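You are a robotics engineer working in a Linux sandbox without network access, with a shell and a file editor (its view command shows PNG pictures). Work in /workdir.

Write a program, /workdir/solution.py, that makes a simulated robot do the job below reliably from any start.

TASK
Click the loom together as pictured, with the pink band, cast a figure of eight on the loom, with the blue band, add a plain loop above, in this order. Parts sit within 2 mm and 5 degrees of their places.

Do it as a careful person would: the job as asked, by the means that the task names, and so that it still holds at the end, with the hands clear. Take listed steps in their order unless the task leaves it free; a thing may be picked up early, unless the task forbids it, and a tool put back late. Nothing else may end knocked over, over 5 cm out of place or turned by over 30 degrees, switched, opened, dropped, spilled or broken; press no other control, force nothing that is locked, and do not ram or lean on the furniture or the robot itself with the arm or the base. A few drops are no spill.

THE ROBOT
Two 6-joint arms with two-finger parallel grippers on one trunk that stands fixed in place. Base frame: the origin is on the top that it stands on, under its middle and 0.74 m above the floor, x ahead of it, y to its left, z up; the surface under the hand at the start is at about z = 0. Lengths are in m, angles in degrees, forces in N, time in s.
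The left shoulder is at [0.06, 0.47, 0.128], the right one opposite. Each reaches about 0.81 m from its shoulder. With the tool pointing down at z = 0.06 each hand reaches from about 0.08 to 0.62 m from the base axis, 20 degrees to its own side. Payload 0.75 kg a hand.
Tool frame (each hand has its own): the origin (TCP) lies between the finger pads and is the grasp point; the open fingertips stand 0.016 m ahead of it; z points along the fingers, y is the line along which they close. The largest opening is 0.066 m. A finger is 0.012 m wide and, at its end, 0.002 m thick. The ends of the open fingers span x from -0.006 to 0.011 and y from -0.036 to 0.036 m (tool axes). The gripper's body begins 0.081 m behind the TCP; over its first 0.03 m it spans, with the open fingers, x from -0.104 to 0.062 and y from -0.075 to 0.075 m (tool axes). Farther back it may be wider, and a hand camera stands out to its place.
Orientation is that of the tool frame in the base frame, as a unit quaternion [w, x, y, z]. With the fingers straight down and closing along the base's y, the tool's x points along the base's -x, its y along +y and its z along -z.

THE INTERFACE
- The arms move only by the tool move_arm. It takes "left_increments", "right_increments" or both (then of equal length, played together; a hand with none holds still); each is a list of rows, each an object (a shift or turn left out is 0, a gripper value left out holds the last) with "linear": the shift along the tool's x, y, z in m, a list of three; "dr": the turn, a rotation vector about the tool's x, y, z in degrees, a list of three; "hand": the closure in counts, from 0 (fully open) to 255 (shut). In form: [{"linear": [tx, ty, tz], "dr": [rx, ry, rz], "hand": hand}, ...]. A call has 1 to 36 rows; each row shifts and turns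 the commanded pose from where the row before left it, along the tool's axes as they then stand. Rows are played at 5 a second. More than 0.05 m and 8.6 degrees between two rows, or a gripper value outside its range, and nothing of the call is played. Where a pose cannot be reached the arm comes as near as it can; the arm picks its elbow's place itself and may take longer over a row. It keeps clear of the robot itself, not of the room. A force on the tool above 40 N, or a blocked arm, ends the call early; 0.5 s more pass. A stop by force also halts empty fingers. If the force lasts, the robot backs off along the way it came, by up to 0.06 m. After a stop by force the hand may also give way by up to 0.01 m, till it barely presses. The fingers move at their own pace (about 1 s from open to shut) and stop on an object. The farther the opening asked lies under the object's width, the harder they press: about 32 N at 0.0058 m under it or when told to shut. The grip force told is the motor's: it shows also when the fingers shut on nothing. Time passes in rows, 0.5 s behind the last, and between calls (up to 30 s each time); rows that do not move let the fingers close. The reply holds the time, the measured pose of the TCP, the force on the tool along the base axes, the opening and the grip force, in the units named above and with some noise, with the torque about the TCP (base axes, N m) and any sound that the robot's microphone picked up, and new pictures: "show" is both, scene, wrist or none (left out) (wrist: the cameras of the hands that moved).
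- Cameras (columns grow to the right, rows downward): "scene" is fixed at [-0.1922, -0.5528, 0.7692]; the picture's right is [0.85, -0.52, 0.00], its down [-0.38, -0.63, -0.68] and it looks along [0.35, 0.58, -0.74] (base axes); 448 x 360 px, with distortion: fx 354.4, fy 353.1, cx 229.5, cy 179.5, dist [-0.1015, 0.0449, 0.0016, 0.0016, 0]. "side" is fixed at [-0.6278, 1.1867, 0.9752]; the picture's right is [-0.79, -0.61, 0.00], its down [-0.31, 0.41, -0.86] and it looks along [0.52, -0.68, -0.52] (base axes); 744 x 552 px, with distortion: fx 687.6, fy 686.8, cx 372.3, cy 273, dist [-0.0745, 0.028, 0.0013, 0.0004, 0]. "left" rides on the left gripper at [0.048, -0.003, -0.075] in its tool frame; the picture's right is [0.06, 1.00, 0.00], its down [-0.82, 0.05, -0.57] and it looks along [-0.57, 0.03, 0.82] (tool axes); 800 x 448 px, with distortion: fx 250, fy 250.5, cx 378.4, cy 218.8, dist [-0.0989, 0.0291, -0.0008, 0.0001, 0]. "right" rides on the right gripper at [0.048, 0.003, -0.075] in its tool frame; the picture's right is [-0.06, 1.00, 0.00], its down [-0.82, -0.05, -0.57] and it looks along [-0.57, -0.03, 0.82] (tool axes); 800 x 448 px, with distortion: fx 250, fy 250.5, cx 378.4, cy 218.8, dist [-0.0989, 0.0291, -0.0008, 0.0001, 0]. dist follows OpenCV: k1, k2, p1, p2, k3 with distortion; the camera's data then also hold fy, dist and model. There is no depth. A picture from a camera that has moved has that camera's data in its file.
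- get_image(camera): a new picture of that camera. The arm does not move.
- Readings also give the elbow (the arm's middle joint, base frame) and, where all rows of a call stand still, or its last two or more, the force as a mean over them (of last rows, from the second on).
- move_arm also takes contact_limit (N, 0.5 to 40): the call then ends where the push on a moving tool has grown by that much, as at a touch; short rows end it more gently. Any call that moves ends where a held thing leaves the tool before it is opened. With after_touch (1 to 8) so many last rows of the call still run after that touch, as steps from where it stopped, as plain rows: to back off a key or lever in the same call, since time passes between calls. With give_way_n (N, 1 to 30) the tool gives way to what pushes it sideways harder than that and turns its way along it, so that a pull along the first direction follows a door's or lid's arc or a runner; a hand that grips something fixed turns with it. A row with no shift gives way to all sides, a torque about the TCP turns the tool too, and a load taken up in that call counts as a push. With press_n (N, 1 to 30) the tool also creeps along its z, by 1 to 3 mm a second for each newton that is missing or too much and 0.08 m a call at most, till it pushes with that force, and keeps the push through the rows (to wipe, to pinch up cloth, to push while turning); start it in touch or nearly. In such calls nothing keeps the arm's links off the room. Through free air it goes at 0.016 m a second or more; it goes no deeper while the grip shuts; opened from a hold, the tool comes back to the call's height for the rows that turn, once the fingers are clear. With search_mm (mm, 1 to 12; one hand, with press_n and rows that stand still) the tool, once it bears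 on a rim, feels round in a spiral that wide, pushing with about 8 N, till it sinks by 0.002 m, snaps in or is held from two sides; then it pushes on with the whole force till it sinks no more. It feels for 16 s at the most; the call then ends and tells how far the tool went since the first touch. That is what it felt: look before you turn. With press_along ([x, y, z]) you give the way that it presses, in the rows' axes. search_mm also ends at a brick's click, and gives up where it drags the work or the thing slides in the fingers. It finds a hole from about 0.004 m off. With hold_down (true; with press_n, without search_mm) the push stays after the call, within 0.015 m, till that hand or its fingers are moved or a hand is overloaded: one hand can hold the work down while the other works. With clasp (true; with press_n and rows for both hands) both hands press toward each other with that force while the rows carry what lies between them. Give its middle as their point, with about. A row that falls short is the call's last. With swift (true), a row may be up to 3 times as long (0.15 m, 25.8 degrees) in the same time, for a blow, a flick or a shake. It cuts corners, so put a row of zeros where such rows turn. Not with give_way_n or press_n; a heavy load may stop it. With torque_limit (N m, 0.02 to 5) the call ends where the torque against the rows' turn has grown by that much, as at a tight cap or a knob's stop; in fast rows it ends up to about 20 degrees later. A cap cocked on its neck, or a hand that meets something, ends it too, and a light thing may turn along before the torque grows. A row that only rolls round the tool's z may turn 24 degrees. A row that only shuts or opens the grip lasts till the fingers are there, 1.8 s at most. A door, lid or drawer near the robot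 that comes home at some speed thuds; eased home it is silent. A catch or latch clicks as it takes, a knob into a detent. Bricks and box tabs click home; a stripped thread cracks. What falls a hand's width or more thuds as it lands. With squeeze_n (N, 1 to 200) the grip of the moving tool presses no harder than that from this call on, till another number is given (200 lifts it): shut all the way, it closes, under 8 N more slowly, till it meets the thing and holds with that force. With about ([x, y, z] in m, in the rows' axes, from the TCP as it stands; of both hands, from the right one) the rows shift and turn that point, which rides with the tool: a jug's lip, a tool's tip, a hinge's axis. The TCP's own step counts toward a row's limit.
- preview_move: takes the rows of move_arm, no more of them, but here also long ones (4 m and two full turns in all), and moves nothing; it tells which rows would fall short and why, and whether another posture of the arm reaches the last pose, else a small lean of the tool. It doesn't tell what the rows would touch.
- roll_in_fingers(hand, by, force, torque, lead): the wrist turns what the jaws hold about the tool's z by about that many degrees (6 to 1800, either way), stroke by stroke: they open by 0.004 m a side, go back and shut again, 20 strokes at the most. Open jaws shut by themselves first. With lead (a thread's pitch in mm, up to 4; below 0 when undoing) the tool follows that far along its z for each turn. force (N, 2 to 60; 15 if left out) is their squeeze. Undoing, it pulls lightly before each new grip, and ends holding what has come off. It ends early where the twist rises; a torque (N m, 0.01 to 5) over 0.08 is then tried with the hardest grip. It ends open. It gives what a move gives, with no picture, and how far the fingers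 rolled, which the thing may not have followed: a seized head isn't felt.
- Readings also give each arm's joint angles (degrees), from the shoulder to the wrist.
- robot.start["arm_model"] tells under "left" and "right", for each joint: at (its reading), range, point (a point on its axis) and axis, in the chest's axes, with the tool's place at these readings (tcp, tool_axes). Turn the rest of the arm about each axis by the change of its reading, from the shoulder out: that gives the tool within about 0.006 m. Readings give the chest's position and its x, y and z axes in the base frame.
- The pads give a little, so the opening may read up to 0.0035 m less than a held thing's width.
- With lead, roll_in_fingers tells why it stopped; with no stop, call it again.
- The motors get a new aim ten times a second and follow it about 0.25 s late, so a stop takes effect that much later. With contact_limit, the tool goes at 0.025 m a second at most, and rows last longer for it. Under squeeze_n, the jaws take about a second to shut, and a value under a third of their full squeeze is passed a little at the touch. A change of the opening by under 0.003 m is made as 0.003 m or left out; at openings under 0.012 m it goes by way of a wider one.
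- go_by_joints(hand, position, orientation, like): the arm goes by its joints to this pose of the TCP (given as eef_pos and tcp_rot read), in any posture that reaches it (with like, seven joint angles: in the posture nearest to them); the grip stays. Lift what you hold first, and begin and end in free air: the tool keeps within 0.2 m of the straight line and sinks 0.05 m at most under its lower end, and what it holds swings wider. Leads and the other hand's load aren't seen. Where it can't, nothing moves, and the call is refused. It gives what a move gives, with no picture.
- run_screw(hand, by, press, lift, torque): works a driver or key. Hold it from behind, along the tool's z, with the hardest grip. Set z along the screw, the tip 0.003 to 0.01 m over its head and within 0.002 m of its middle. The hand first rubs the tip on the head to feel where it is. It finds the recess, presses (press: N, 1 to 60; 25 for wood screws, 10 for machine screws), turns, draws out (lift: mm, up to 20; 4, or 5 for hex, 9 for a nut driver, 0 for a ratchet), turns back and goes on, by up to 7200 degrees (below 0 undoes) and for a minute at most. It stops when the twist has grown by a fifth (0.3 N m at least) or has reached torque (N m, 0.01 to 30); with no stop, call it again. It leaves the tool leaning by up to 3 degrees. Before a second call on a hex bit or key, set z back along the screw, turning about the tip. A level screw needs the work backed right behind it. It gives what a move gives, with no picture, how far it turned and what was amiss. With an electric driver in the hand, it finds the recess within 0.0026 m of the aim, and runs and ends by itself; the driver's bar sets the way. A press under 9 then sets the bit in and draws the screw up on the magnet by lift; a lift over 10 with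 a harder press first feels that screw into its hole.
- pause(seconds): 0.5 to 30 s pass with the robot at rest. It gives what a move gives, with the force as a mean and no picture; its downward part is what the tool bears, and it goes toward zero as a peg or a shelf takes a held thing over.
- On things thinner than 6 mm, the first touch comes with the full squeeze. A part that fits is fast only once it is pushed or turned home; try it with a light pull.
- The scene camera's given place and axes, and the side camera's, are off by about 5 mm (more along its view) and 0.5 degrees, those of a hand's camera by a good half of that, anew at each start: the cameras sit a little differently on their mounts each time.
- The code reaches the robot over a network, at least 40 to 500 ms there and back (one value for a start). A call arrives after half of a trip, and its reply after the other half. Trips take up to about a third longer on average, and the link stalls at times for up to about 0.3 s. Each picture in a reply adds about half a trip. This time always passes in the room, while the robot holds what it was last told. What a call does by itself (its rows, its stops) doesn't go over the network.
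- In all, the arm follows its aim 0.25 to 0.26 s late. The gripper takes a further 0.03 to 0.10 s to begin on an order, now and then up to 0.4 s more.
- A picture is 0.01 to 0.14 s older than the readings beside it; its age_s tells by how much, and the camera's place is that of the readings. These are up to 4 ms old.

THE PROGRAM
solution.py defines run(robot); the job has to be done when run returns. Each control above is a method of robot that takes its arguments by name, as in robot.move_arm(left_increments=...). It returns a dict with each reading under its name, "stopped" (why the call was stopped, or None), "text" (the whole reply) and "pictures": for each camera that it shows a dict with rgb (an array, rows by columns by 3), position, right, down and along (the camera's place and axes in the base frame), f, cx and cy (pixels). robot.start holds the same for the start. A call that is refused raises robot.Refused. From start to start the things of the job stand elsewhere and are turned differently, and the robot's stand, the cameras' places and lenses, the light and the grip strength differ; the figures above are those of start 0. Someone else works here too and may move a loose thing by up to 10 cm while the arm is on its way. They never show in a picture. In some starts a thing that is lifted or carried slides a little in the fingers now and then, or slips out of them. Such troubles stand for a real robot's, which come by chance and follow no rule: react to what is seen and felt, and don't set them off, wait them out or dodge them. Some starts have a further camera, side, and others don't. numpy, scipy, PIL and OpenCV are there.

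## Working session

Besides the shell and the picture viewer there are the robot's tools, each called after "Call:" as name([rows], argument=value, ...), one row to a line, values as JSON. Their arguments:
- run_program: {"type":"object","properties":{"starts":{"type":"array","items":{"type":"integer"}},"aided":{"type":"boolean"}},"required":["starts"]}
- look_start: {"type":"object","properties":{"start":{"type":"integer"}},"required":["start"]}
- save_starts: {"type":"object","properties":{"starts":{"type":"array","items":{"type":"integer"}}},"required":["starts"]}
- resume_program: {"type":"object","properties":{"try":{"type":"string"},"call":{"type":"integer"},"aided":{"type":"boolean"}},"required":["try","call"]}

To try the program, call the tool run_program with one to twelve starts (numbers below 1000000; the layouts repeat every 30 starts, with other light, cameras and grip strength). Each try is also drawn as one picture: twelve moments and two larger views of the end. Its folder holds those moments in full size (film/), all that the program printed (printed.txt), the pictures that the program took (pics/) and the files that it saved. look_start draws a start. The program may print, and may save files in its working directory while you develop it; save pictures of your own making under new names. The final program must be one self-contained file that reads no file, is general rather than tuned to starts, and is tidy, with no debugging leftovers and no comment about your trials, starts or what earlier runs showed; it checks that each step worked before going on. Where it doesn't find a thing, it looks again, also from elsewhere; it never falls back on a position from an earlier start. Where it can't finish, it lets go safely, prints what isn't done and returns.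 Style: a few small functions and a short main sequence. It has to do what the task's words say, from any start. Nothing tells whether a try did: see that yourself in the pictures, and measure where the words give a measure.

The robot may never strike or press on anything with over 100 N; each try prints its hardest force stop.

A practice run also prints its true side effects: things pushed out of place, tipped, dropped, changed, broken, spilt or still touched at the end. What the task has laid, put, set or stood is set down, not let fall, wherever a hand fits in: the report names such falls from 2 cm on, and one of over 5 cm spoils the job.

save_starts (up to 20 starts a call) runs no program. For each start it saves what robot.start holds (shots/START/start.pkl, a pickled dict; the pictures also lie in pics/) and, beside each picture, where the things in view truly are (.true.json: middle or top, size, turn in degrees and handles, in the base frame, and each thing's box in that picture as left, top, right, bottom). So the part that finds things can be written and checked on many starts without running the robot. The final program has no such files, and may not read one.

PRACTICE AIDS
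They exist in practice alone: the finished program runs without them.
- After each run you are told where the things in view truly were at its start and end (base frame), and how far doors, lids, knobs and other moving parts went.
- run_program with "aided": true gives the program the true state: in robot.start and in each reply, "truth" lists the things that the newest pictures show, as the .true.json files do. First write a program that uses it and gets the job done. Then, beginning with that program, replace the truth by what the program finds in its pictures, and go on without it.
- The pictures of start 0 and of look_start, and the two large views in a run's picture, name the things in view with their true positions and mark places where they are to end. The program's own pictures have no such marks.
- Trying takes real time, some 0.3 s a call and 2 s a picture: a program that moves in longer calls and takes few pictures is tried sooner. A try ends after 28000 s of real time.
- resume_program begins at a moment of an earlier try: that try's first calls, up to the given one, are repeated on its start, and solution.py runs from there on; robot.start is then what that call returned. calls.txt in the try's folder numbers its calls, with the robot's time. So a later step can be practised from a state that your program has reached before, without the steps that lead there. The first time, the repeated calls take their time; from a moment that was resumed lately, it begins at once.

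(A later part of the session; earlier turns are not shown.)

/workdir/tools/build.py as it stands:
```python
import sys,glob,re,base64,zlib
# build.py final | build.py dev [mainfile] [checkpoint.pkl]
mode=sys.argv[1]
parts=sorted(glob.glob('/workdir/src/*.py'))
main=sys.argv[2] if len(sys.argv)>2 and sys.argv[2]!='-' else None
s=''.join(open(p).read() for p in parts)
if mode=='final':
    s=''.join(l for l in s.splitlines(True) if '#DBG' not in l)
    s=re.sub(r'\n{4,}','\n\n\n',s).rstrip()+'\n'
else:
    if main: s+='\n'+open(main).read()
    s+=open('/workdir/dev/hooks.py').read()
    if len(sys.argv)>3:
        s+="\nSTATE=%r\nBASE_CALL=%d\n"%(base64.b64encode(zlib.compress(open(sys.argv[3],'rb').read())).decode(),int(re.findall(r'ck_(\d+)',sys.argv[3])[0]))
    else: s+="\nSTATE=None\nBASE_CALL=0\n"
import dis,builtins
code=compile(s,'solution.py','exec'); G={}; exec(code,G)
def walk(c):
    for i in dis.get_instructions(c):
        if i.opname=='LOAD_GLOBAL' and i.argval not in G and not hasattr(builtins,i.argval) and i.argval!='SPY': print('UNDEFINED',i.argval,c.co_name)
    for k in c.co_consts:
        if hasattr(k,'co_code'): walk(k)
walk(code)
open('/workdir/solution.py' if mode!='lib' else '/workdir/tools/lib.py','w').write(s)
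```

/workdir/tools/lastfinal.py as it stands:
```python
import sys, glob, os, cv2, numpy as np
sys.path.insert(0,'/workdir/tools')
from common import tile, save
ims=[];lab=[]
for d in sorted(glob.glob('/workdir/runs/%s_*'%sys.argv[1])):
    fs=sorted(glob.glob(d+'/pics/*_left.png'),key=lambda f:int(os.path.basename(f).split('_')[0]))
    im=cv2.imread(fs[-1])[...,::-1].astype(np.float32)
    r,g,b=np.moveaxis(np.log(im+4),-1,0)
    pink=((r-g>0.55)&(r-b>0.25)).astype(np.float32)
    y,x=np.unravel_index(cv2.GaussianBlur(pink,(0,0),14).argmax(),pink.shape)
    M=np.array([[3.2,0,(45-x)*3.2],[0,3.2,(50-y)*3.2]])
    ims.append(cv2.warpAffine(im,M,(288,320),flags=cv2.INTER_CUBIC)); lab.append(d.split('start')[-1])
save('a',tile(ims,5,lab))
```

View /workdir/v/a.png

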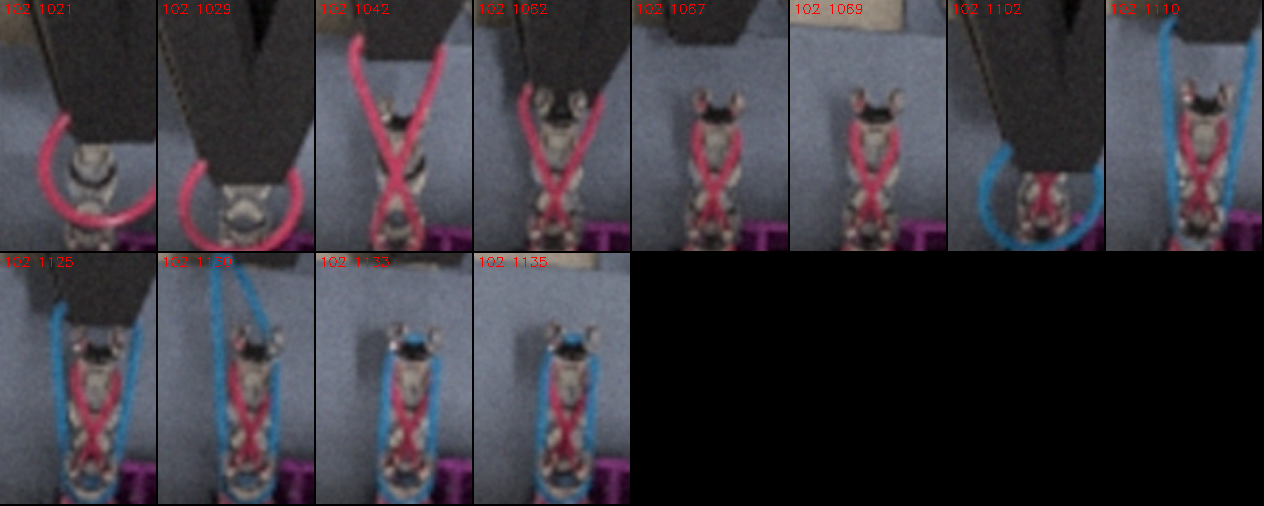

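```bash
cd /workdir; python tools/build.py final; awk 'length>120' solution.py | wc -l; rm -rf src_bak12; cp -r src src_bak12; cp solution.py dev/final_076.py
```

```text
0
```

Call:
run_program(starts=[130,131,132,133,134,135,136,137,138,139])

```text
start 130: the program ran to its end; ended at 1623 s after 1129 calls; force stops 0; side effects: none; picture: runs/076_start130/film.png
truly, at the start (base frame, m): cross piece middle [0.296, -0.178, 0.005], turned -109.0 degrees; cross piece middle [0.391, -0.088, 0.005], turned 1.0 degrees; cross piece middle [0.207, -0.291, 0.005], turned -25.0 degrees; cross piece middle [0.41, -0.022, 0.005], turned 135.0 degrees; peg bar middle [0.164, 0.223, 0.004], turned -75.0 degrees; peg bar middle [0.354, 0.087, 0.004], turned -101.0 degrees; peg bar middle [0.334, 0.334, 0.004], turned -118.0 degrees; peg bar middle [0.246, 0.332, 0.004], turned 69.0 degrees; loom board middle [0.285, 0.07, 0.009], turned -90.0 degrees; leaflet middle [0.547, 0.279, 0.133], turned -79.0 degrees; cast-on chart middle [0.549, -0.15, 0.089], turned -90.0 degrees
truly, at the end (base frame, m): cross piece middle [0.285, 0.16, 0.019], turned -90.0 degrees; cross piece middle [0.285, 0.04, 0.019], turned -90.0 degrees; cross piece middle [0.285, 0.1, 0.019], turned 90.0 degrees; cross piece middle [0.285, -0.02, 0.019], turned 90.0 degrees; peg bar middle [0.302, 0.13, 0.026], turned -90.0 degrees; peg bar middle [0.268, 0.01, 0.026], turned -90.0 degrees; peg bar middle [0.302, 0.01, 0.026], turned -90.0 degrees; peg bar middle [0.268, 0.13, 0.026], turned -90.0 degrees; pink band middle [0.302, -0.031, 0.025]; loom board middle [0.285, 0.07, 0.009], turned -90.0 degrees; blue band middle [0.301, -0.03, 0.03]; leaflet middle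 [0.547, 0.279, 0.133], turned -79.0 degrees; notebook middle [0.585, -0.49, 0.007], turned -82.0 degrees

start 131: the program ran to its end; ended at 1448 s after 975 calls; force stops 0; side effects: none; picture: runs/076_start131/film.png
truly, at the start (base frame, m): cross piece middle [-0.006, -0.332, 0.005], turned -10.0 degrees; cross piece middle [0.227, -0.297, 0.005], turned -65.0 degrees; cross piece middle [0.278, -0.406, 0.005], turned 163.0 degrees; cross piece middle [0.264, -0.111, 0.005], turned -173.0 degrees; peg bar middle [0.288, 0.112, 0.004], turned 154.0 degrees; peg bar middle [0.04, 0.122, 0.004], turned 10.0 degrees; peg bar middle [0.146, 0.218, 0.004], turned 179.0 degrees; peg bar middle [0.221, 0.324, 0.004], turned -3.0 degrees; loom board middle [0.185, -0.03, 0.009], turned -90.0 degrees; leaflet middle [0.503, 0.145, 0.133], turned -90.0 degrees; cast-on chart middle [0.449, -0.25, 0.089], turned -90.0 degrees
truly, at the end (base frame, m): cross piece middle [0.185, -0.12, 0.019], turned -90.0 degrees; cross piece middle [0.185, 0.0, 0.019], turned -90.0 degrees; cross piece middle [0.185, 0.06, 0.019], turned 90.0 degrees; cross piece middle [0.185, -0.06, 0.019], turned -90.0 degrees; peg bar middle [0.168, 0.03, 0.026], turned -90.0 degrees; peg bar middle [0.168, -0.09, 0.026], turned -90.0 degrees; peg bar middle [0.202, 0.03, 0.026], turned -90.0 degrees; peg bar middle [0.202, -0.09, 0.026], turned -90.0 degrees; pink band middle [0.201, -0.131, 0.025]; loom board middle [0.185, -0.03, 0.009], turned -90.0 degrees; blue band middle [0.201, -0.13, 0.03]; cast-on chart middle [0.449, -0.25, 0.089], turned -90.0 degrees; notebook middle [0.485, -0.59, 0.007], turned -82.0 degrees; leaflet middle [0.503, 0.145, 0.133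], turned -90.0 degrees

start 132: the program ran to its end; ended at 1600 s after 1019 calls; force stops 0; side effects: none; picture: runs/076_start132/film.png
truly, at the start (base frame, m): cross piece middle [0.206, 0.004, 0.005], turned 58.0 degrees; cross piece middle [0.186, -0.378, 0.005], turned -145.0 degrees; cross piece middle [0.416, -0.206, 0.005], turned 84.0 degrees; cross piece middle [0.112, -0.136, 0.005], turned -131.0 degrees; peg bar middle [0.077, 0.181, 0.004], turned -108.0 degrees; peg bar middle [0.384, 0.067, 0.004], turned -18.0 degrees; peg bar middle [0.446, -0.061, 0.004], turned -101.0 degrees; peg bar middle [0.414, 0.281, 0.004], turned -51.0 degrees; loom board middle [0.285, -0.03, 0.009], turned -90.0 degrees; cast-on chart middle [0.549, -0.25, 0.089], turned -90.0 degrees; leaflet middle [0.592, 0.209, 0.133], turned -87.0 degrees
truly, at the end (base frame, m): cross piece middle [0.285, 0.06, 0.019], turned 90.0 degrees; cross piece middle [0.285, -0.12, 0.019], turned -90.0 degrees; cross piece middle [0.285, -0.06, 0.019], turned 90.0 degrees; cross piece middle [0.285, 0.0, 0.019], turned -90.0 degrees; peg bar middle [0.268, -0.09, 0.026], turned -90.0 degrees; peg bar middle [0.268, 0.03, 0.026], turned -90.0 degrees; peg bar middle [0.302, 0.03, 0.026], turned -90.0 degrees; peg bar middle [0.302, -0.09, 0.026], turned -90.0 degrees; pink band middle [0.301, -0.131, 0.027]; loom board middle [0.285, -0.03, 0.009], turned -90.0 degrees; blue band middle [0.302, -0.13, 0.031]; cast-on chart middle [0.549, -0.25, 0.089], turned -90.0 degrees; notebook middle [0.585, -0.59, 0.007], turned -82.0 degrees; leaflet middle [0.592, 0.209, 0.133], turned -87.0 degrees

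start 133: the program ran to its end; ended at 1499 s after 1118 calls; force stops 0; side effects: none; picture: runs/076_start133/film.png
truly, at the start (base frame, m): cross piece middle [0.098, -0.197, 0.005], turned -50.0 degrees; cross piece middle [0.19, 0.066, 0.005], turned 174.0 degrees; cross piece middle [0.373, -0.351, 0.005], turned -33.0 degrees; cross piece middle [0.341, -0.185, 0.005], turned -127.0 degrees; peg bar middle [0.179, 0.199, 0.004], turned -136.0 degrees; peg bar middle [0.23, 0.351, 0.004], turned -117.0 degrees; peg bar middle [0.367, 0.341, 0.004], turned 164.0 degrees; peg bar middle [0.442, 0.188, 0.004], turned 51.0 degrees; loom board middle [0.285, 0.02, 0.009], turned -90.0 degrees; leaflet middle [0.616, 0.239, 0.133], turned -92.0 degrees; cast-on chart middle [0.549, -0.2, 0.089], turned -90.0 degrees
truly, at the end (base frame, m): cross piece middle [0.285, 0.05, 0.019], turned -90.0 degrees; cross piece middle [0.285, 0.11, 0.019], turned 90.0 degrees; cross piece middle [0.285, -0.07, 0.019], turned -90.0 degrees; cross piece middle [0.285, -0.01, 0.019], turned -90.0 degrees; peg bar middle [0.302, 0.08, 0.026], turned -90.0 degrees; peg bar middle [0.268, 0.08, 0.026], turned -90.0 degrees; peg bar middle [0.302, -0.04, 0.026], turned -90.0 degrees; peg bar middle [0.268, -0.04, 0.026], turned -90.0 degrees; pink band middle [0.301, -0.081, 0.025]; loom board middle [0.285, 0.02, 0.009], turned -90.0 degrees; blue band middle [0.302, -0.08, 0.03]; notebook middle [0.585, -0.54, 0.007], turned -82.0 degrees; cast-on chart middle [0.549, -0.2, 0.089], turned -90.0 degrees; leaflet middle [0.616, 0.239, 0.133], turned -92.0 degrees

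start 134: the program ran to its end; ended at 1430 s after 1017 calls; force stops 0; side effects: none; picture: runs/076_start134/film.png
truly, at the start (base frame, m): cross piece middle [0.183, -0.298, 0.005], turned -114.0 degrees; cross piece middle [0.18, -0.39, 0.005], turned 98.0 degrees; cross piece middle [0.315, -0.348, 0.005], turned -9.0 degrees; cross piece middle [0.149, 0.005, 0.005], turned 56.0 degrees; peg bar middle [0.231, 0.132, 0.004], turned 176.0 degrees; peg bar middle [0.1, 0.146, 0.004], turned 156.0 degrees; peg bar middle [0.416, 0.0, 0.004], turned -89.0 degrees; peg bar middle [0.31, 0.275, 0.004], turned -139.0 degrees; loom board middle [0.235, -0.08, 0.009], turned -90.0 degrees; leaflet middle [0.568, 0.078, 0.133], turned -89.0 degrees; cast-on chart middle [0.499, -0.3, 0.089], turned -90.0 degrees
truly, at the end (base frame, m): cross piece middle [0.235, -0.05, 0.019], turned -90.0 degrees; cross piece middle [0.235, -0.17, 0.019], turned 90.0 degrees; cross piece middle [0.235, 0.01, 0.019], turned -90.0 degrees; cross piece middle [0.235, -0.11, 0.019], turned 90.0 degrees; peg bar middle [0.252, -0.14, 0.026], turned -90.0 degrees; peg bar middle [0.218, -0.02, 0.026], turned -90.0 degrees; peg bar middle [0.252, -0.02, 0.026], turned -90.0 degrees; peg bar middle [0.218, -0.14, 0.026], turned -90.0 degrees; pink band middle [0.252, -0.181, 0.025]; loom board middle [0.235, -0.08, 0.009], turned -90.0 degrees; blue band middle [0.252, -0.18, 0.03]; cast-on chart middle [0.499, -0.3, 0.089], turned -90.0 degrees; notebook middle [0.535, -0.64, 0.007], turned -82.0 degrees

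start 135: the program ran to its end; ended at 1878 s after 1209 calls; force stops 0; side effects: none; picture: runs/076_start135/film.png
truly, at the start (base frame, m): cross piece middle [0.139, -0.165, 0.005], turned 12.0 degrees; cross piece middle [0.216, -0.316, 0.005], turned 180.0 degrees; cross piece middle [0.076, -0.178, 0.005], turned -95.0 degrees; cross piece middle [0.279, -0.195, 0.005], turned -50.0 degrees; peg bar middle [0.026, 0.167, 0.004], turned -11.0 degrees; peg bar middle [0.268, 0.194, 0.004], turned -93.0 degrees; peg bar middle [0.251, 0.404, 0.004], turned 135.0 degrees; peg bar middle [0.123, -0.062, 0.004], turned -85.0 degrees; loom board middle [0.185, 0.02, 0.009], turned -90.0 degrees; cast-on chart middle [0.449, -0.2, 0.089], turned -90.0 degrees; leaflet middle [0.489, 0.265, 0.133], turned -85.0 degrees
truly, at the end (base frame, m): cross piece middle [0.185, 0.11, 0.019], turned 90.0 degrees; cross piece middle [0.185, 0.05, 0.019], turned -90.0 degrees; cross piece middle [0.185, -0.01, 0.019], turned -90.0 degrees; cross piece middle [0.185, -0.07, 0.019], turned -90.0 degrees; peg bar middle [0.168, -0.04, 0.026], turned -90.0 degrees; peg bar middle [0.202, 0.08, 0.026], turned -90.0 degrees; peg bar middle [0.202, -0.04, 0.026], turned -90.0 degrees; peg bar middle [0.168, 0.08, 0.026], turned -90.0 degrees; pink band middle [0.202, -0.081, 0.026]; loom board middle [0.185, 0.02, 0.009], turned -90.0 degrees; blue band middle [0.202, -0.08, 0.03]; notebook middle [0.485, -0.54, 0.007], turned -82.0 degrees; leaflet middle [0.489, 0.265, 0.133], turned -85.0 degrees; cast-on chart middle [0.449, -0.2, 0.089], turned -90.0 degrees

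start 136: the program ran to its end; ended at 1516 s after 969 calls; force stops 0; side effects: none; picture: runs/076_start136/film.png
truly, at the start (base frame, m): cross piece middle [0.239, -0.378, 0.005], turned -147.0 degrees; cross piece middle [0.201, -0.092, 0.005], turned -123.0 degrees; cross piece middle [0.075, -0.14, 0.005], turned 27.0 degrees; cross piece middle [0.338, -0.208, 0.005], turned -89.0 degrees; peg bar middle [0.026, 0.102, 0.004], turned 161.0 degrees; peg bar middle [0.342, 0.136, 0.004], turned 102.0 degrees; peg bar middle [0.308, 0.261, 0.004], turned -166.0 degrees; peg bar middle [0.099, 0.191, 0.004], turned 140.0 degrees; loom board middle [0.285, -0.03, 0.009], turned -90.0 degrees; leaflet middle [0.556, 0.153, 0.133], turned -92.0 degrees; cast-on chart middle [0.549, -0.25, 0.089], turned -90.0 degrees
truly, at the end (base frame, m): cross piece middle [0.285, -0.12, 0.019], turned -90.0 degrees; cross piece middle [0.285, 0.06, 0.019], turned -90.0 degrees; cross piece middle [0.285, -0.06, 0.019], turned 90.0 degrees; cross piece middle [0.285, 0.0, 0.019], turned -90.0 degrees; peg bar middle [0.268, 0.03, 0.026], turned -90.0 degrees; peg bar middle [0.268, -0.09, 0.026], turned -90.0 degrees; peg bar middle [0.302, -0.09, 0.026], turned -90.0 degrees; peg bar middle [0.302, 0.03, 0.026], turned -90.0 degrees; pink band middle [0.301, -0.131, 0.025]; loom board middle [0.285, -0.03, 0.009], turned -90.0 degrees; blue band middle [0.302, -0.13, 0.029]; cast-on chart middle [0.549, -0.25, 0.089], turned -90.0 degrees; notebook middle [0.585, -0.59, 0.007], turned -82.0 degrees; leaflet middle [0.556, 0.153, 0.133], turned -92.0 degrees

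start 137: the program ran to its end; ended at 1347 s after 941 calls; force stops 0; side effects: none; picture: runs/076_start137/film.png
truly, at the start (base frame, m): cross piece middle [0.071, 0.085, 0.005], turned 94.0 degrees; cross piece middle [0.219, -0.256, 0.005], turned -50.0 degrees; cross piece middle [0.031, -0.282, 0.005], turned -73.0 degrees; cross piece middle [0.196, -0.378, 0.005], turned -141.0 degrees; peg bar middle [0.132, 0.283, 0.004], turned 33.0 degrees; peg bar middle [-0.116, 0.087, 0.004], turned 135.0 degrees; peg bar middle [0.302, 0.151, 0.004], turned 79.0 degrees; peg bar middle [0.274, 0.042, 0.004], turned 169.0 degrees; pink band middle [0.245, -0.054, 0.015]; loom board middle [0.135, -0.08, 0.009], turned -90.0 degrees; blue band middle [0.245, -0.106, 0.015]; leaflet middle [0.453, 0.086, 0.133], turned -92.0 degrees; cast-on chart middle [0.399, -0.3, 0.089], turned -90.0 degrees
truly, at the end (base frame, m): cross piece middle [0.135, -0.17, 0.019], turned 90.0 degrees; cross piece middle [0.135, 0.01, 0.019], turned -90.0 degrees; cross piece middle [0.135, -0.11, 0.019], turned -90.0 degrees; cross piece middle [0.135, -0.05, 0.019], turned -90.0 degrees; peg bar middle [0.118, -0.02, 0.026], turned -90.0 degrees; peg bar middle [0.152, -0.02, 0.026], turned -90.0 degrees; peg bar middle [0.118, -0.14, 0.026], turned -90.0 degrees; peg bar middle [0.152, -0.14, 0.026], turned -90.0 degrees; pink band middle [0.152, -0.181, 0.026]; loom board middle [0.135, -0.08, 0.009], turned -90.0 degrees; blue band middle [0.152, -0.18, 0.03]; cast-on chart middle [0.399, -0.3, 0.089], turned -90.0 degrees; notebook middle [0.435, -0.64, 0.007], turned -82.0 degrees

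start 138: the program ran to its end; ended at 1440 s after 947 calls; force stops 0; side effects: none; picture: runs/076_start138/film.png
truly, at the start (base frame, m): cross piece middle [0.271, -0.286, 0.005], turned -59.0 degrees; cross piece middle [0.086, -0.324, 0.005], turned 20.0 degrees; cross piece middle [0.309, -0.062, 0.005], turned -13.0 degrees; cross piece middle [0.237, -0.393, 0.005], turned 47.0 degrees; peg bar middle [0.317, 0.126, 0.004], turned -102.0 degrees; peg bar middle [0.075, 0.223, 0.004], turned 148.0 degrees; peg bar middle [0.215, 0.275, 0.004], turned 150.0 degrees; peg bar middle [0.173, 0.113, 0.004], turned -155.0 degrees; pink band middle [0.345, -0.054, 0.015]; loom board middle [0.235, -0.08, 0.009], turned -90.0 degrees; blue band middle [0.345, -0.106, 0.015]; cast-on chart middle [0.499, -0.3, 0.089], turned -90.0 degrees; leaflet middle [0.526, 0.13, 0.133], turned -88.0 degrees
truly, at the end (base frame, m): cross piece middle [0.235, -0.11, 0.019], turned -90.0 degrees; cross piece middle [0.235, -0.17, 0.019], turned 90.0 degrees; cross piece middle [0.235, 0.01, 0.019], turned -90.0 degrees; cross piece middle [0.235, -0.05, 0.019], turned 90.0 degrees; peg bar middle [0.218, -0.02, 0.026], turned -90.0 degrees; peg bar middle [0.252, -0.02, 0.026], turned -90.0 degrees; peg bar middle [0.252, -0.14, 0.026], turned -90.0 degrees; peg bar middle [0.218, -0.14, 0.026], turned -90.0 degrees; pink band middle [0.252, -0.181, 0.026]; loom board middle [0.235, -0.08, 0.009], turned -90.0 degrees; blue band middle [0.252, -0.18, 0.03]; cast-on chart middle [0.499, -0.3, 0.089], turned -90.0 degrees; notebook middle [0.535, -0.64, 0.007], turned -82.0 degrees

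start 139: the program ran to its end; ended at 1551 s after 1273 calls; force stops 0; side effects: none; picture: runs/076_start139/film.png
truly, at the start (base frame, m): cross piece middle [0.258, -0.261, 0.005], turned 171.0 degrees; cross piece middle [0.366, -0.104, 0.005], turned 75.0 degrees; cross piece middle [0.089, -0.311, 0.005], turned 36.0 degrees; cross piece middle [0.067, -0.078, 0.005], turned -24.0 degrees; peg bar middle [0.317, -0.017, 0.004], turned 92.0 degrees; peg bar middle [0.369, 0.119, 0.004], turned -70.0 degrees; peg bar middle [0.266, 0.376, 0.004], turned 28.0 degrees; peg bar middle [0.303, 0.258, 0.004], turned -80.0 degrees; loom board middle [0.235, 0.02, 0.009], turned -90.0 degrees; cast-on chart middle [0.499, -0.2, 0.089], turned -90.0 degrees; leaflet middle [0.554, 0.246, 0.133], turned -91.0 degrees
truly, at the end (base frame, m): cross piece middle [0.235, 0.11, 0.019], turned 91.0 degrees; cross piece middle [0.235, 0.05, 0.019], turned 90.0 degrees; cross piece middle [0.235, -0.01, 0.019], turned 90.0 degrees; cross piece middle [0.235, -0.07, 0.019], turned -90.0 degrees; peg bar middle [0.218, -0.04, 0.026], turned -90.0 degrees; peg bar middle [0.218, 0.08, 0.026], turned -90.0 degrees; peg bar middle [0.252, -0.04, 0.026], turned -90.0 degrees; peg bar middle [0.252, 0.08, 0.026], turned -90.0 degrees; pink band middle [0.252, -0.081, 0.026]; loom board middle [0.235, 0.02, 0.009], turned -90.0 degrees; blue band middle [0.252, -0.08, 0.03]; notebook middle [0.535, -0.54, 0.007], turned -82.0 degrees; cast-on chart middle [0.499, -0.2, 0.089], turned -90.0 degrees; leaflet middle [0.554, 0.246, 0.133], turned -91.0 degrees
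```

```bash
cd /workdir; python tools/lastfinal.py 076
```

```text
(no output)
```

View /workdir/v/a.png

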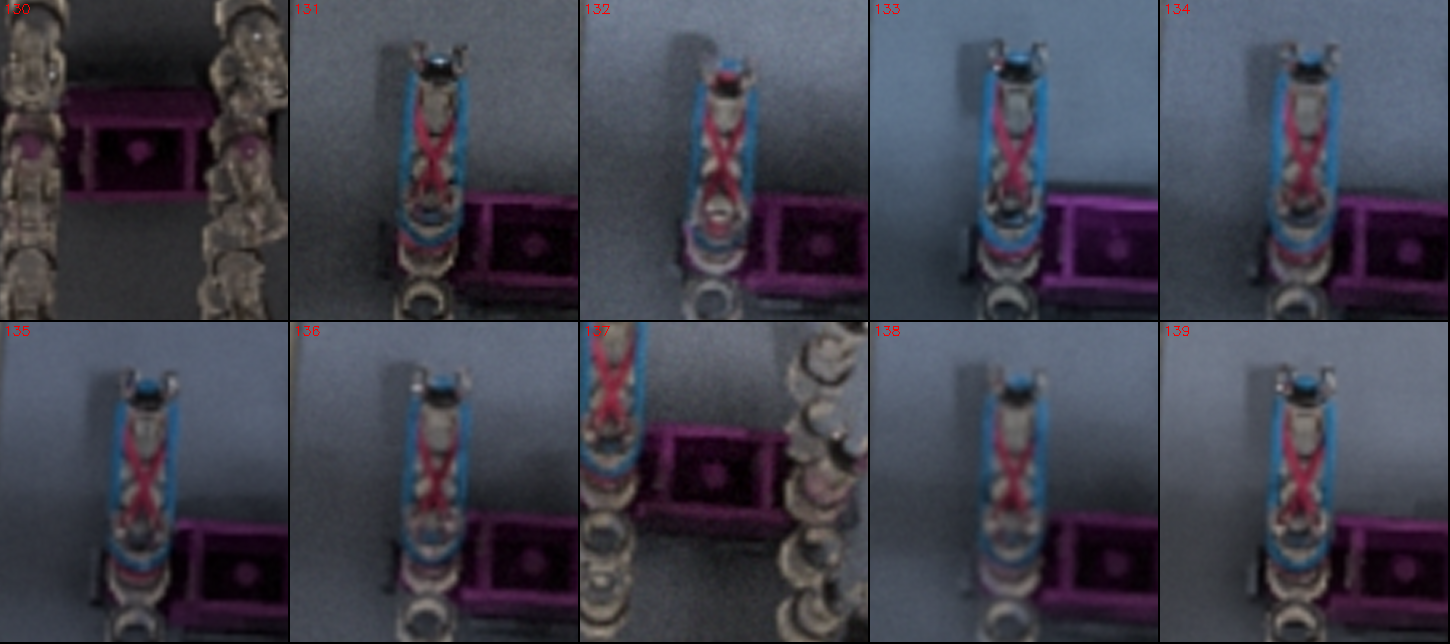

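```bash
cd /workdir; sed -i 's/pink=((r-g>0.55)&(r-b>0.25))/pink=((r-g>0.55)\&(r-b>0.4)\&(im[...,0]>70))/' tools/lastfinal.py; python tools/lastfinal.py 076; cat runs/076_*/printed.txt | head
```

```text
(no output)
```

View /workdir/v/a.png

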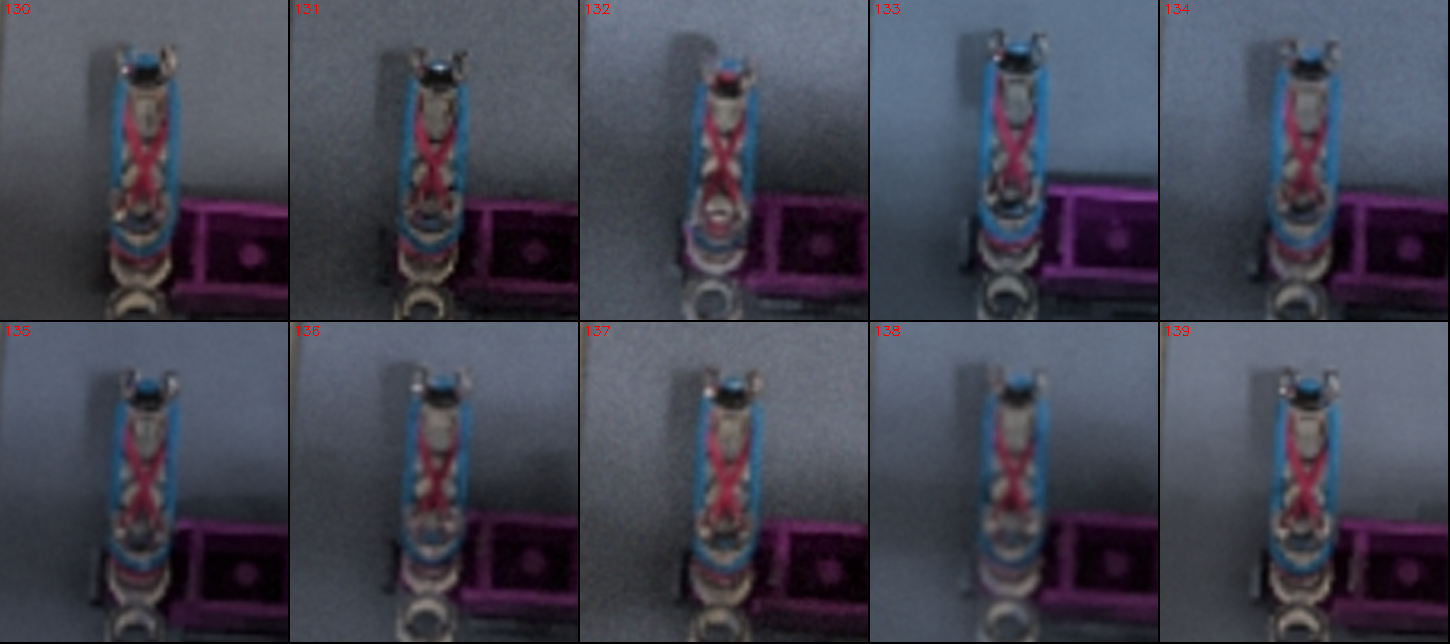

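View /workdir/runs/076_start137/film.png

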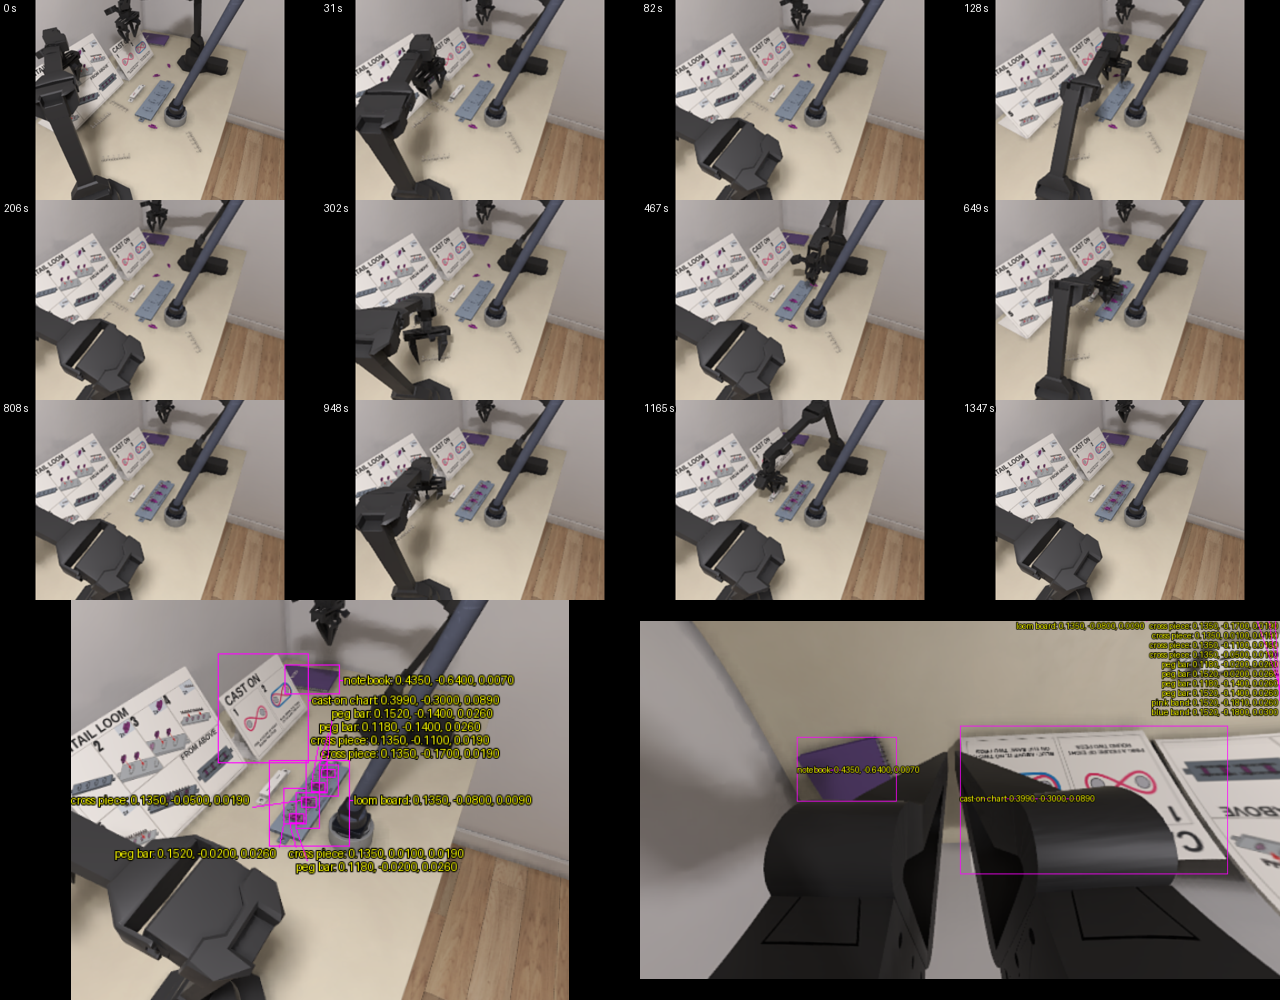

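```bash
cd /workdir; cmp solution.py dev/final_076.py
```

```text
(no output)
```

Call:
run_program(starts=[140,141,142,143,144,145,146,147,148,149])

```text
start 140: the program ran to its end; ended at 1569 s after 1141 calls; force stops 0; side effects: none; picture: runs/077_start140/film.png
truly, at the start (base frame, m): cross piece middle [0.14, 0.011, 0.005], turned 178.0 degrees; cross piece middle [0.371, -0.086, 0.005], turned 104.0 degrees; cross piece middle [0.348, -0.255, 0.005], turned 70.0 degrees; cross piece middle [0.239, -0.158, 0.005], turned -171.0 degrees; peg bar middle [0.18, 0.328, 0.004], turned 154.0 degrees; peg bar middle [0.293, 0.239, 0.004], turned 160.0 degrees; peg bar middle [0.391, 0.16, 0.004], turned 103.0 degrees; peg bar middle [0.361, 0.383, 0.004], turned 123.0 degrees; loom board middle [0.235, 0.07, 0.009], turned -90.0 degrees; cast-on chart middle [0.499, -0.15, 0.089], turned -90.0 degrees; leaflet middle [0.535, 0.231, 0.133], turned -90.0 degrees
truly, at the end (base frame, m): cross piece middle [0.235, 0.16, 0.019], turned 90.0 degrees; cross piece middle [0.235, 0.04, 0.019], turned -90.0 degrees; cross piece middle [0.235, -0.02, 0.019], turned 90.0 degrees; cross piece middle [0.235, 0.1, 0.019], turned -90.0 degrees; peg bar middle [0.252, 0.01, 0.026], turned -90.0 degrees; peg bar middle [0.252, 0.13, 0.026], turned -90.0 degrees; peg bar middle [0.218, 0.01, 0.026], turned -90.0 degrees; peg bar middle [0.218, 0.13, 0.026], turned -90.0 degrees; pink band middle [0.252, -0.031, 0.025]; loom board middle [0.235, 0.07, 0.009], turned -90.0 degrees; blue band middle [0.252, -0.03, 0.028]; notebook middle [0.535, -0.49, 0.007], turned -82.0 degrees; leaflet middle [0.535, 0.231, 0.133], turned -90.0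 degrees; cast-on chart middle [0.499, -0.15, 0.089], turned -90.0 degrees

start 141: the program ran to its end; ended at 1629 s after 1180 calls; force stops 0; side effects: none; picture: runs/077_start141/film.png
truly, at the start (base frame, m): cross piece middle [0.276, -0.155, 0.005], turned 154.0 degrees; cross piece middle [0.337, -0.155, 0.005], turned -150.0 degrees; cross piece middle [0.412, -0.266, 0.005], turned 61.0 degrees; cross piece middle [0.165, -0.117, 0.005], turned -140.0 degrees; peg bar middle [0.107, 0.163, 0.004], turned -101.0 degrees; peg bar middle [0.316, 0.347, 0.004], turned -82.0 degrees; peg bar middle [0.386, 0.251, 0.004], turned 115.0 degrees; peg bar middle [0.193, 0.063, 0.004], turned -58.0 degrees; loom board middle [0.285, 0.07, 0.009], turned -90.0 degrees; cast-on chart middle [0.549, -0.15, 0.089], turned -90.0 degrees; leaflet middle [0.609, 0.274, 0.133], turned -87.0 degrees
truly, at the end (base frame, m): cross piece middle [0.285, -0.02, 0.019], turned 90.0 degrees; cross piece middle [0.285, 0.1, 0.019], turned 90.0 degrees; cross piece middle [0.285, 0.04, 0.019], turned 90.0 degrees; cross piece middle [0.285, 0.16, 0.019], turned 90.0 degrees; peg bar middle [0.302, 0.01, 0.026], turned -90.0 degrees; peg bar middle [0.302, 0.13, 0.026], turned -90.0 degrees; peg bar middle [0.268, 0.13, 0.026], turned -90.0 degrees; peg bar middle [0.268, 0.01, 0.026], turned -90.0 degrees; pink band middle [0.302, -0.031, 0.025]; loom board middle [0.285, 0.07, 0.009], turned -90.0 degrees; blue band middle [0.302, -0.03, 0.029]; notebook middle [0.585, -0.49, 0.007], turned -82.0 degrees; leaflet middle [0.609, 0.274, 0.133], turned -87.0 degrees

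start 142: the program ran to its end; ended at 1193 s after 893 calls; force stops 0; side effects: none; picture: runs/077_start142/film.png
truly, at the start (base frame, m): cross piece middle [0.387, -0.202, 0.005], turned 165.0 degrees; cross piece middle [0.102, -0.051, 0.005], turned -68.0 degrees; cross piece middle [0.235, -0.447, 0.005], turned -30.0 degrees; cross piece middle [0.041, -0.257, 0.005], turned 128.0 degrees; peg bar middle [0.308, 0.244, 0.004], turned -179.0 degrees; peg bar middle [0.341, 0.196, 0.004], turned -9.0 degrees; peg bar middle [0.033, 0.134, 0.004], turned -102.0 degrees; peg bar middle [0.363, 0.099, 0.004], turned 163.0 degrees; loom board middle [0.235, -0.03, 0.009], turned -90.0 degrees; cast-on chart middle [0.499, -0.25, 0.089], turned -90.0 degrees; leaflet middle [0.559, 0.179, 0.133], turned -89.0 degrees
truly, at the end (base frame, m): cross piece middle [0.235, 0.0, 0.019], turned 89.0 degrees; cross piece middle [0.235, -0.06, 0.019], turned -90.0 degrees; cross piece middle [0.235, -0.12, 0.019], turned -90.0 degrees; cross piece middle [0.235, 0.06, 0.02], turned 89.0 degrees; peg bar middle [0.252, 0.03, 0.027], turned -90.0 degrees; peg bar middle [0.218, 0.03, 0.027], turned -90.0 degrees; peg bar middle [0.218, -0.09, 0.026], turned -90.0 degrees; peg bar middle [0.252, -0.09, 0.026], turned -90.0 degrees; pink band middle [0.251, -0.131, 0.025]; loom board middle [0.235, -0.03, 0.009], turned -90.0 degrees; blue band middle [0.252, -0.13, 0.029]; cast-on chart middle [0.499, -0.25, 0.089], turned -90.0 degrees; notebook middle [0.535, -0.59, 0.007], turned -82.0 degrees; leaflet middle [0.559, 0.179, 0.133], turned -89.0 degrees

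start 143: the program ran to its end; ended at 3267 s after 1637 calls; force stops 0; side effects: none; picture: runs/077_start143/film.png
truly, at the start (base frame, m): cross piece middle [0.124, -0.173, 0.005], turned -159.0 degrees; cross piece middle [0.14, -0.284, 0.005], turned -166.0 degrees; cross piece middle [0.304, -0.118, 0.005], turned -142.0 degrees; cross piece middle [0.304, -0.286, 0.005], turned 97.0 degrees; peg bar middle [0.129, -0.078, 0.004], turned -108.0 degrees; peg bar middle [0.035, 0.099, 0.004], turned -17.0 degrees; peg bar middle [0.339, 0.142, 0.004], turned 98.0 degrees; peg bar middle [0.256, 0.241, 0.004], turned -115.0 degrees; loom board middle [0.235, -0.08, 0.009], turned -90.0 degrees; leaflet middle [0.514, 0.197, 0.133], turned -86.0 degrees; cast-on chart middle [0.499, -0.3, 0.089], turned -90.0 degrees
truly, at the end (base frame, m): cross piece middle [0.235, -0.17, 0.019], turned -90.0 degrees; cross piece middle [0.235, -0.11, 0.019], turned -89.0 degrees; cross piece middle [0.235, 0.01, 0.019], turned -89.0 degrees; cross piece middle [0.235, -0.05, 0.019], turned 90.0 degrees; peg bar middle [0.252, -0.02, 0.026], turned -90.0 degrees; peg bar middle [0.218, -0.02, 0.026], turned -90.0 degrees; peg bar middle [0.252, -0.14, 0.026], turned -90.0 degrees; peg bar middle [0.218, -0.14, 0.026], turned -90.0 degrees; pink band middle [0.252, -0.181, 0.027]; loom board middle [0.235, -0.08, 0.009], turned -90.0 degrees; blue band middle [0.252, -0.18, 0.03]; cast-on chart middle [0.499, -0.3, 0.089], turned -90.0 degrees; notebook middle [0.535, -0.64, 0.007], turned -82.0 degrees; leaflet middle [0.514, 0.197, 0.133], turned -86.0 degrees

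start 144: the program ran to its end; ended at 1321 s after 964 calls; force stops 0; side effects: none; picture: runs/077_start144/film.png
truly, at the start (base frame, m): cross piece middle [0.238, -0.361, 0.005], turned -135.0 degrees; cross piece middle [0.092, -0.185, 0.005], turned -36.0 degrees; cross piece middle [0.295, -0.25, 0.005], turned -145.0 degrees; cross piece middle [0.017, -0.281, 0.005], turned -127.0 degrees; peg bar middle [0.208, 0.168, 0.004], turned -88.0 degrees; peg bar middle [0.086, 0.193, 0.004], turned 143.0 degrees; peg bar middle [0.09, -0.027, 0.004], turned -103.0 degrees; peg bar middle [0.254, 0.001, 0.004], turned -101.0 degrees; loom board middle [0.185, -0.08, 0.009], turned -90.0 degrees; leaflet middle [0.501, 0.121, 0.133], turned -87.0 degrees; cast-on chart middle [0.449, -0.3, 0.089], turned -90.0 degrees; notebook middle [0.485, -0.64, 0.007], turned -82.0 degrees
truly, at the end (base frame, m): cross piece middle [0.185, -0.17, 0.019], turned -90.0 degrees; cross piece middle [0.185, 0.01, 0.019], turned -90.0 degrees; cross piece middle [0.185, -0.11, 0.019], turned -90.0 degrees; cross piece middle [0.185, -0.05, 0.019], turned -90.0 degrees; peg bar middle [0.202, -0.14, 0.026], turned -90.0 degrees; peg bar middle [0.202, -0.02, 0.026], turned -90.0 degrees; peg bar middle [0.168, -0.02, 0.026], turned -90.0 degrees; peg bar middle [0.168, -0.14, 0.026], turned -90.0 degrees; pink band middle [0.202, -0.181, 0.028]; loom board middle [0.185, -0.08, 0.009], turned -90.0 degrees; blue band middle [0.202, -0.18, 0.031]; cast-on chart middle [0.449, -0.3, 0.089], turned -90.0 degrees; notebook middle [0.485, -0.64, 0.007], turned -82.0 degrees; leaflet middle [0.501, 0.121, 0.133], turned -87.0 degrees

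start 145: the program ran to its end; ended at 1509 s after 1212 calls; force stops 0; side effects: none; picture: runs/077_start145/film.png
truly, at the start (base frame, m): cross piece middle [0.378, -0.111, 0.005], turned -178.0 degrees; cross piece middle [0.215, -0.188, 0.005], turned 54.0 degrees; cross piece middle [0.42, 0.141, 0.005], turned -180.0 degrees; cross piece middle [0.344, -0.213, 0.005], turned -160.0 degrees; peg bar middle [0.398, 0.267, 0.004], turned 92.0 degrees; peg bar middle [0.34, 0.146, 0.006], turned 83.0 degrees; peg bar middle [0.076, 0.142, 0.004], turned 10.0 degrees; peg bar middle [0.277, 0.257, 0.004], turned -102.0 degrees; loom board middle [0.235, 0.02, 0.009], turned -90.0 degrees; cast-on chart middle [0.499, -0.2, 0.089], turned -90.0 degrees; leaflet middle [0.563, 0.211, 0.133], turned -91.0 degrees
truly, at the end (base frame, m): cross piece middle [0.235, -0.07, 0.019], turned -90.0 degrees; cross piece middle [0.235, 0.05, 0.019], turned 90.0 degrees; cross piece middle [0.235, 0.11, 0.019], turned 90.0 degrees; cross piece middle [0.235, -0.01, 0.019], turned -90.0 degrees; peg bar middle [0.252, -0.04, 0.026], turned -90.0 degrees; peg bar middle [0.218, -0.04, 0.026], turned -90.0 degrees; peg bar middle [0.218, 0.08, 0.026], turned -90.0 degrees; peg bar middle [0.252, 0.08, 0.026], turned -90.0 degrees; pink band middle [0.252, -0.081, 0.027]; loom board middle [0.235, 0.02, 0.009], turned -90.0 degrees; blue band middle [0.252, -0.08, 0.03]; notebook middle [0.535, -0.54, 0.007], turned -82.0 degrees; cast-on chart middle [0.499, -0.2, 0.089], turned -90.0 degrees; leaflet middle [0.563, 0.211, 0.133], turned -91.0 degrees

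start 146: the program ran to its end; ended at 1277 s after 1016 calls; force stops 0; side effects: none; picture: runs/077_start146/film.png
truly, at the start (base frame, m): cross piece middle [0.096, -0.093, 0.005], turned 163.0 degrees; cross piece middle [0.402, -0.238, 0.005], turned -135.0 degrees; cross piece middle [0.356, -0.149, 0.005], turned -62.0 degrees; cross piece middle [0.362, -0.06, 0.005], turned -28.0 degrees; peg bar middle [0.351, 0.29, 0.004], turned -140.0 degrees; peg bar middle [0.232, 0.36, 0.004], turned -24.0 degrees; peg bar middle [0.157, 0.172, 0.004], turned 9.0 degrees; peg bar middle [0.396, 0.181, 0.004], turned -143.0 degrees; loom board middle [0.285, 0.07, 0.009], turned -90.0 degrees; leaflet middle [0.587, 0.24, 0.133], turned -89.0 degrees; cast-on chart middle [0.549, -0.15, 0.089], turned -90.0 degrees
truly, at the end (base frame, m): cross piece middle [0.285, 0.16, 0.019], turned 90.0 degrees; cross piece middle [0.285, -0.02, 0.019], turned -90.0 degrees; cross piece middle [0.285, 0.1, 0.019], turned -90.0 degrees; cross piece middle [0.285, 0.04, 0.019], turned -90.0 degrees; peg bar middle [0.302, 0.01, 0.026], turned -90.0 degrees; peg bar middle [0.302, 0.13, 0.026], turned -90.0 degrees; peg bar middle [0.268, 0.01, 0.026], turned -90.0 degrees; peg bar middle [0.268, 0.13, 0.026], turned -90.0 degrees; pink band middle [0.302, -0.031, 0.026]; loom board middle [0.285, 0.07, 0.009], turned -90.0 degrees; blue band middle [0.302, -0.03, 0.03]; notebook middle [0.585, -0.49, 0.007], turned -82.0 degrees; leaflet middle [0.587, 0.24, 0.133], turned -89.0 degrees

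start 147: the program ran to its end; ended at 1462 s after 1015 calls; force stops 0; side effects: none; picture: runs/077_start147/film.png
truly, at the start (base frame, m): cross piece middle [0.253, -0.23, 0.005], turned -47.0 degrees; cross piece middle [0.257, -0.308, 0.005], turned 169.0 degrees; cross piece middle [0.38, -0.137, 0.005], turned 20.0 degrees; cross piece middle [0.399, -0.053, 0.005], turned 165.0 degrees; peg bar middle [0.106, 0.323, 0.004], turned 11.0 degrees; peg bar middle [0.158, 0.214, 0.004], turned -126.0 degrees; peg bar middle [0.343, 0.375, 0.004], turned -97.0 degrees; peg bar middle [0.35, 0.165, 0.004], turned -50.0 degrees; loom board middle [0.235, 0.02, 0.009], turned -90.0 degrees; cast-on chart middle [0.499, -0.2, 0.089], turned -90.0 degrees; leaflet middle [0.543, 0.223, 0.133], turned -85.0 degrees
truly, at the end (base frame, m): cross piece middle [0.235, 0.05, 0.019], turned -91.0 degrees; cross piece middle [0.235, 0.11, 0.019], turned 90.0 degrees; cross piece middle [0.235, -0.01, 0.019], turned 90.0 degrees; cross piece middle [0.235, -0.07, 0.019], turned 90.0 degrees; peg bar middle [0.252, 0.08, 0.026], turned -90.0 degrees; peg bar middle [0.252, -0.04, 0.026], turned -90.0 degrees; peg bar middle [0.218, 0.08, 0.026], turned -90.0 degrees; peg bar middle [0.218, -0.04, 0.026], turned -90.0 degrees; pink band middle [0.252, -0.081, 0.025]; loom board middle [0.235, 0.02, 0.009], turned -90.0 degrees; blue band middle [0.252, -0.08, 0.03]; notebook middle [0.535, -0.54, 0.007], turned -82.0 degrees; cast-on chart middle [0.499, -0.2, 0.089], turned -90.0 degrees; leaflet middle [0.543, 0.223, 0.133], turned -85.0 degrees

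start 148: the program ran to its end; ended at 1197 s after 959 calls; force stops 0; side effects: none; picture: runs/077_start148/film.png
truly, at the start (base frame, m): cross piece middle [0.329, -0.08, 0.005], turned -102.0 degrees; cross piece middle [0.313, -0.207, 0.005], turned -66.0 degrees; cross piece middle [0.106, -0.227, 0.005], turned 75.0 degrees; cross piece middle [0.08, -0.128, 0.005], turned 20.0 degrees; peg bar middle [0.102, 0.146, 0.004], turned 78.0 degrees; peg bar middle [0.222, 0.271, 0.004], turned 47.0 degrees; peg bar middle [0.351, 0.235, 0.004], turned -128.0 degrees; peg bar middle [0.012, 0.229, 0.004], turned 99.0 degrees; loom board middle [0.235, 0.02, 0.009], turned -90.0 degrees; cast-on chart middle [0.499, -0.2, 0.089], turned -90.0 degrees; leaflet middle [0.528, 0.182, 0.133], turned -92.0 degrees
truly, at the end (base frame, m): cross piece middle [0.235, 0.11, 0.019], turned -90.0 degrees; cross piece middle [0.235, 0.05, 0.019], turned -90.0 degrees; cross piece middle [0.235, -0.01, 0.019], turned 90.0 degrees; cross piece middle [0.235, -0.07, 0.019], turned 90.0 degrees; peg bar middle [0.218, -0.04, 0.026], turned -90.0 degrees; peg bar middle [0.218, 0.08, 0.026], turned -90.0 degrees; peg bar middle [0.252, 0.08, 0.026], turned -90.0 degrees; peg bar middle [0.252, -0.04, 0.026], turned -90.0 degrees; pink band middle [0.252, -0.081, 0.026]; loom board middle [0.235, 0.02, 0.009], turned -90.0 degrees; blue band middle [0.252, -0.08, 0.03]; notebook middle [0.535, -0.54, 0.007], turned -82.0 degrees; cast-on chart middle [0.499, -0.2, 0.089], turned -90.0 degrees; leaflet middle [0.528, 0.182, 0.133], turned -92.0 degrees

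start 149: the program ran to its end; ended at 1569 s after 1088 calls; force stops 0; side effects: none; picture: runs/077_start149/film.png
truly, at the start (base frame, m): cross piece middle [0.12, -0.267, 0.005], turned -174.0 degrees; cross piece middle [0.096, -0.056, 0.005], turned 168.0 degrees; cross piece middle [0.365, -0.146, 0.005], turned 70.0 degrees; cross piece middle [0.063, -0.23, 0.005], turned -149.0 degrees; peg bar middle [0.367, 0.334, 0.004], turned 76.0 degrees; peg bar middle [0.293, 0.363, 0.004], turned -103.0 degrees; peg bar middle [0.37, 0.156, 0.004], turned 116.0 degrees; peg bar middle [0.124, 0.299, 0.004], turned -101.0 degrees; loom board middle [0.235, 0.02, 0.009], turned -90.0 degrees; leaflet middle [0.533, 0.191, 0.133], turned -92.0 degrees; cast-on chart middle [0.499, -0.2, 0.089], turned -90.0 degrees
truly, at the end (base frame, m): cross piece middle [0.235, -0.07, 0.019], turned -90.0 degrees; cross piece middle [0.235, 0.11, 0.019], turned 91.0 degrees; cross piece middle [0.235, -0.01, 0.019], turned 90.0 degrees; cross piece middle [0.235, 0.05, 0.019], turned -90.0 degrees; peg bar middle [0.218, -0.04, 0.026], turned -90.0 degrees; peg bar middle [0.252, 0.08, 0.026], turned -90.0 degrees; peg bar middle [0.218, 0.08, 0.026], turned -90.0 degrees; peg bar middle [0.252, -0.04, 0.026], turned -90.0 degrees; pink band middle [0.252, -0.081, 0.025]; loom board middle [0.235, 0.02, 0.009], turned -90.0 degrees; blue band middle [0.252, -0.08, 0.03]; notebook middle [0.535, -0.54, 0.007], turned -82.0 degrees; cast-on chart middle [0.499, -0.2, 0.089], turned -90.0 degrees; leaflet middle [0.533, 0.191, 0.133], turned -92.0 degrees
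```

```bash
cd /workdir; python tools/lastfinal.py 077
```

```text
(no output)
```

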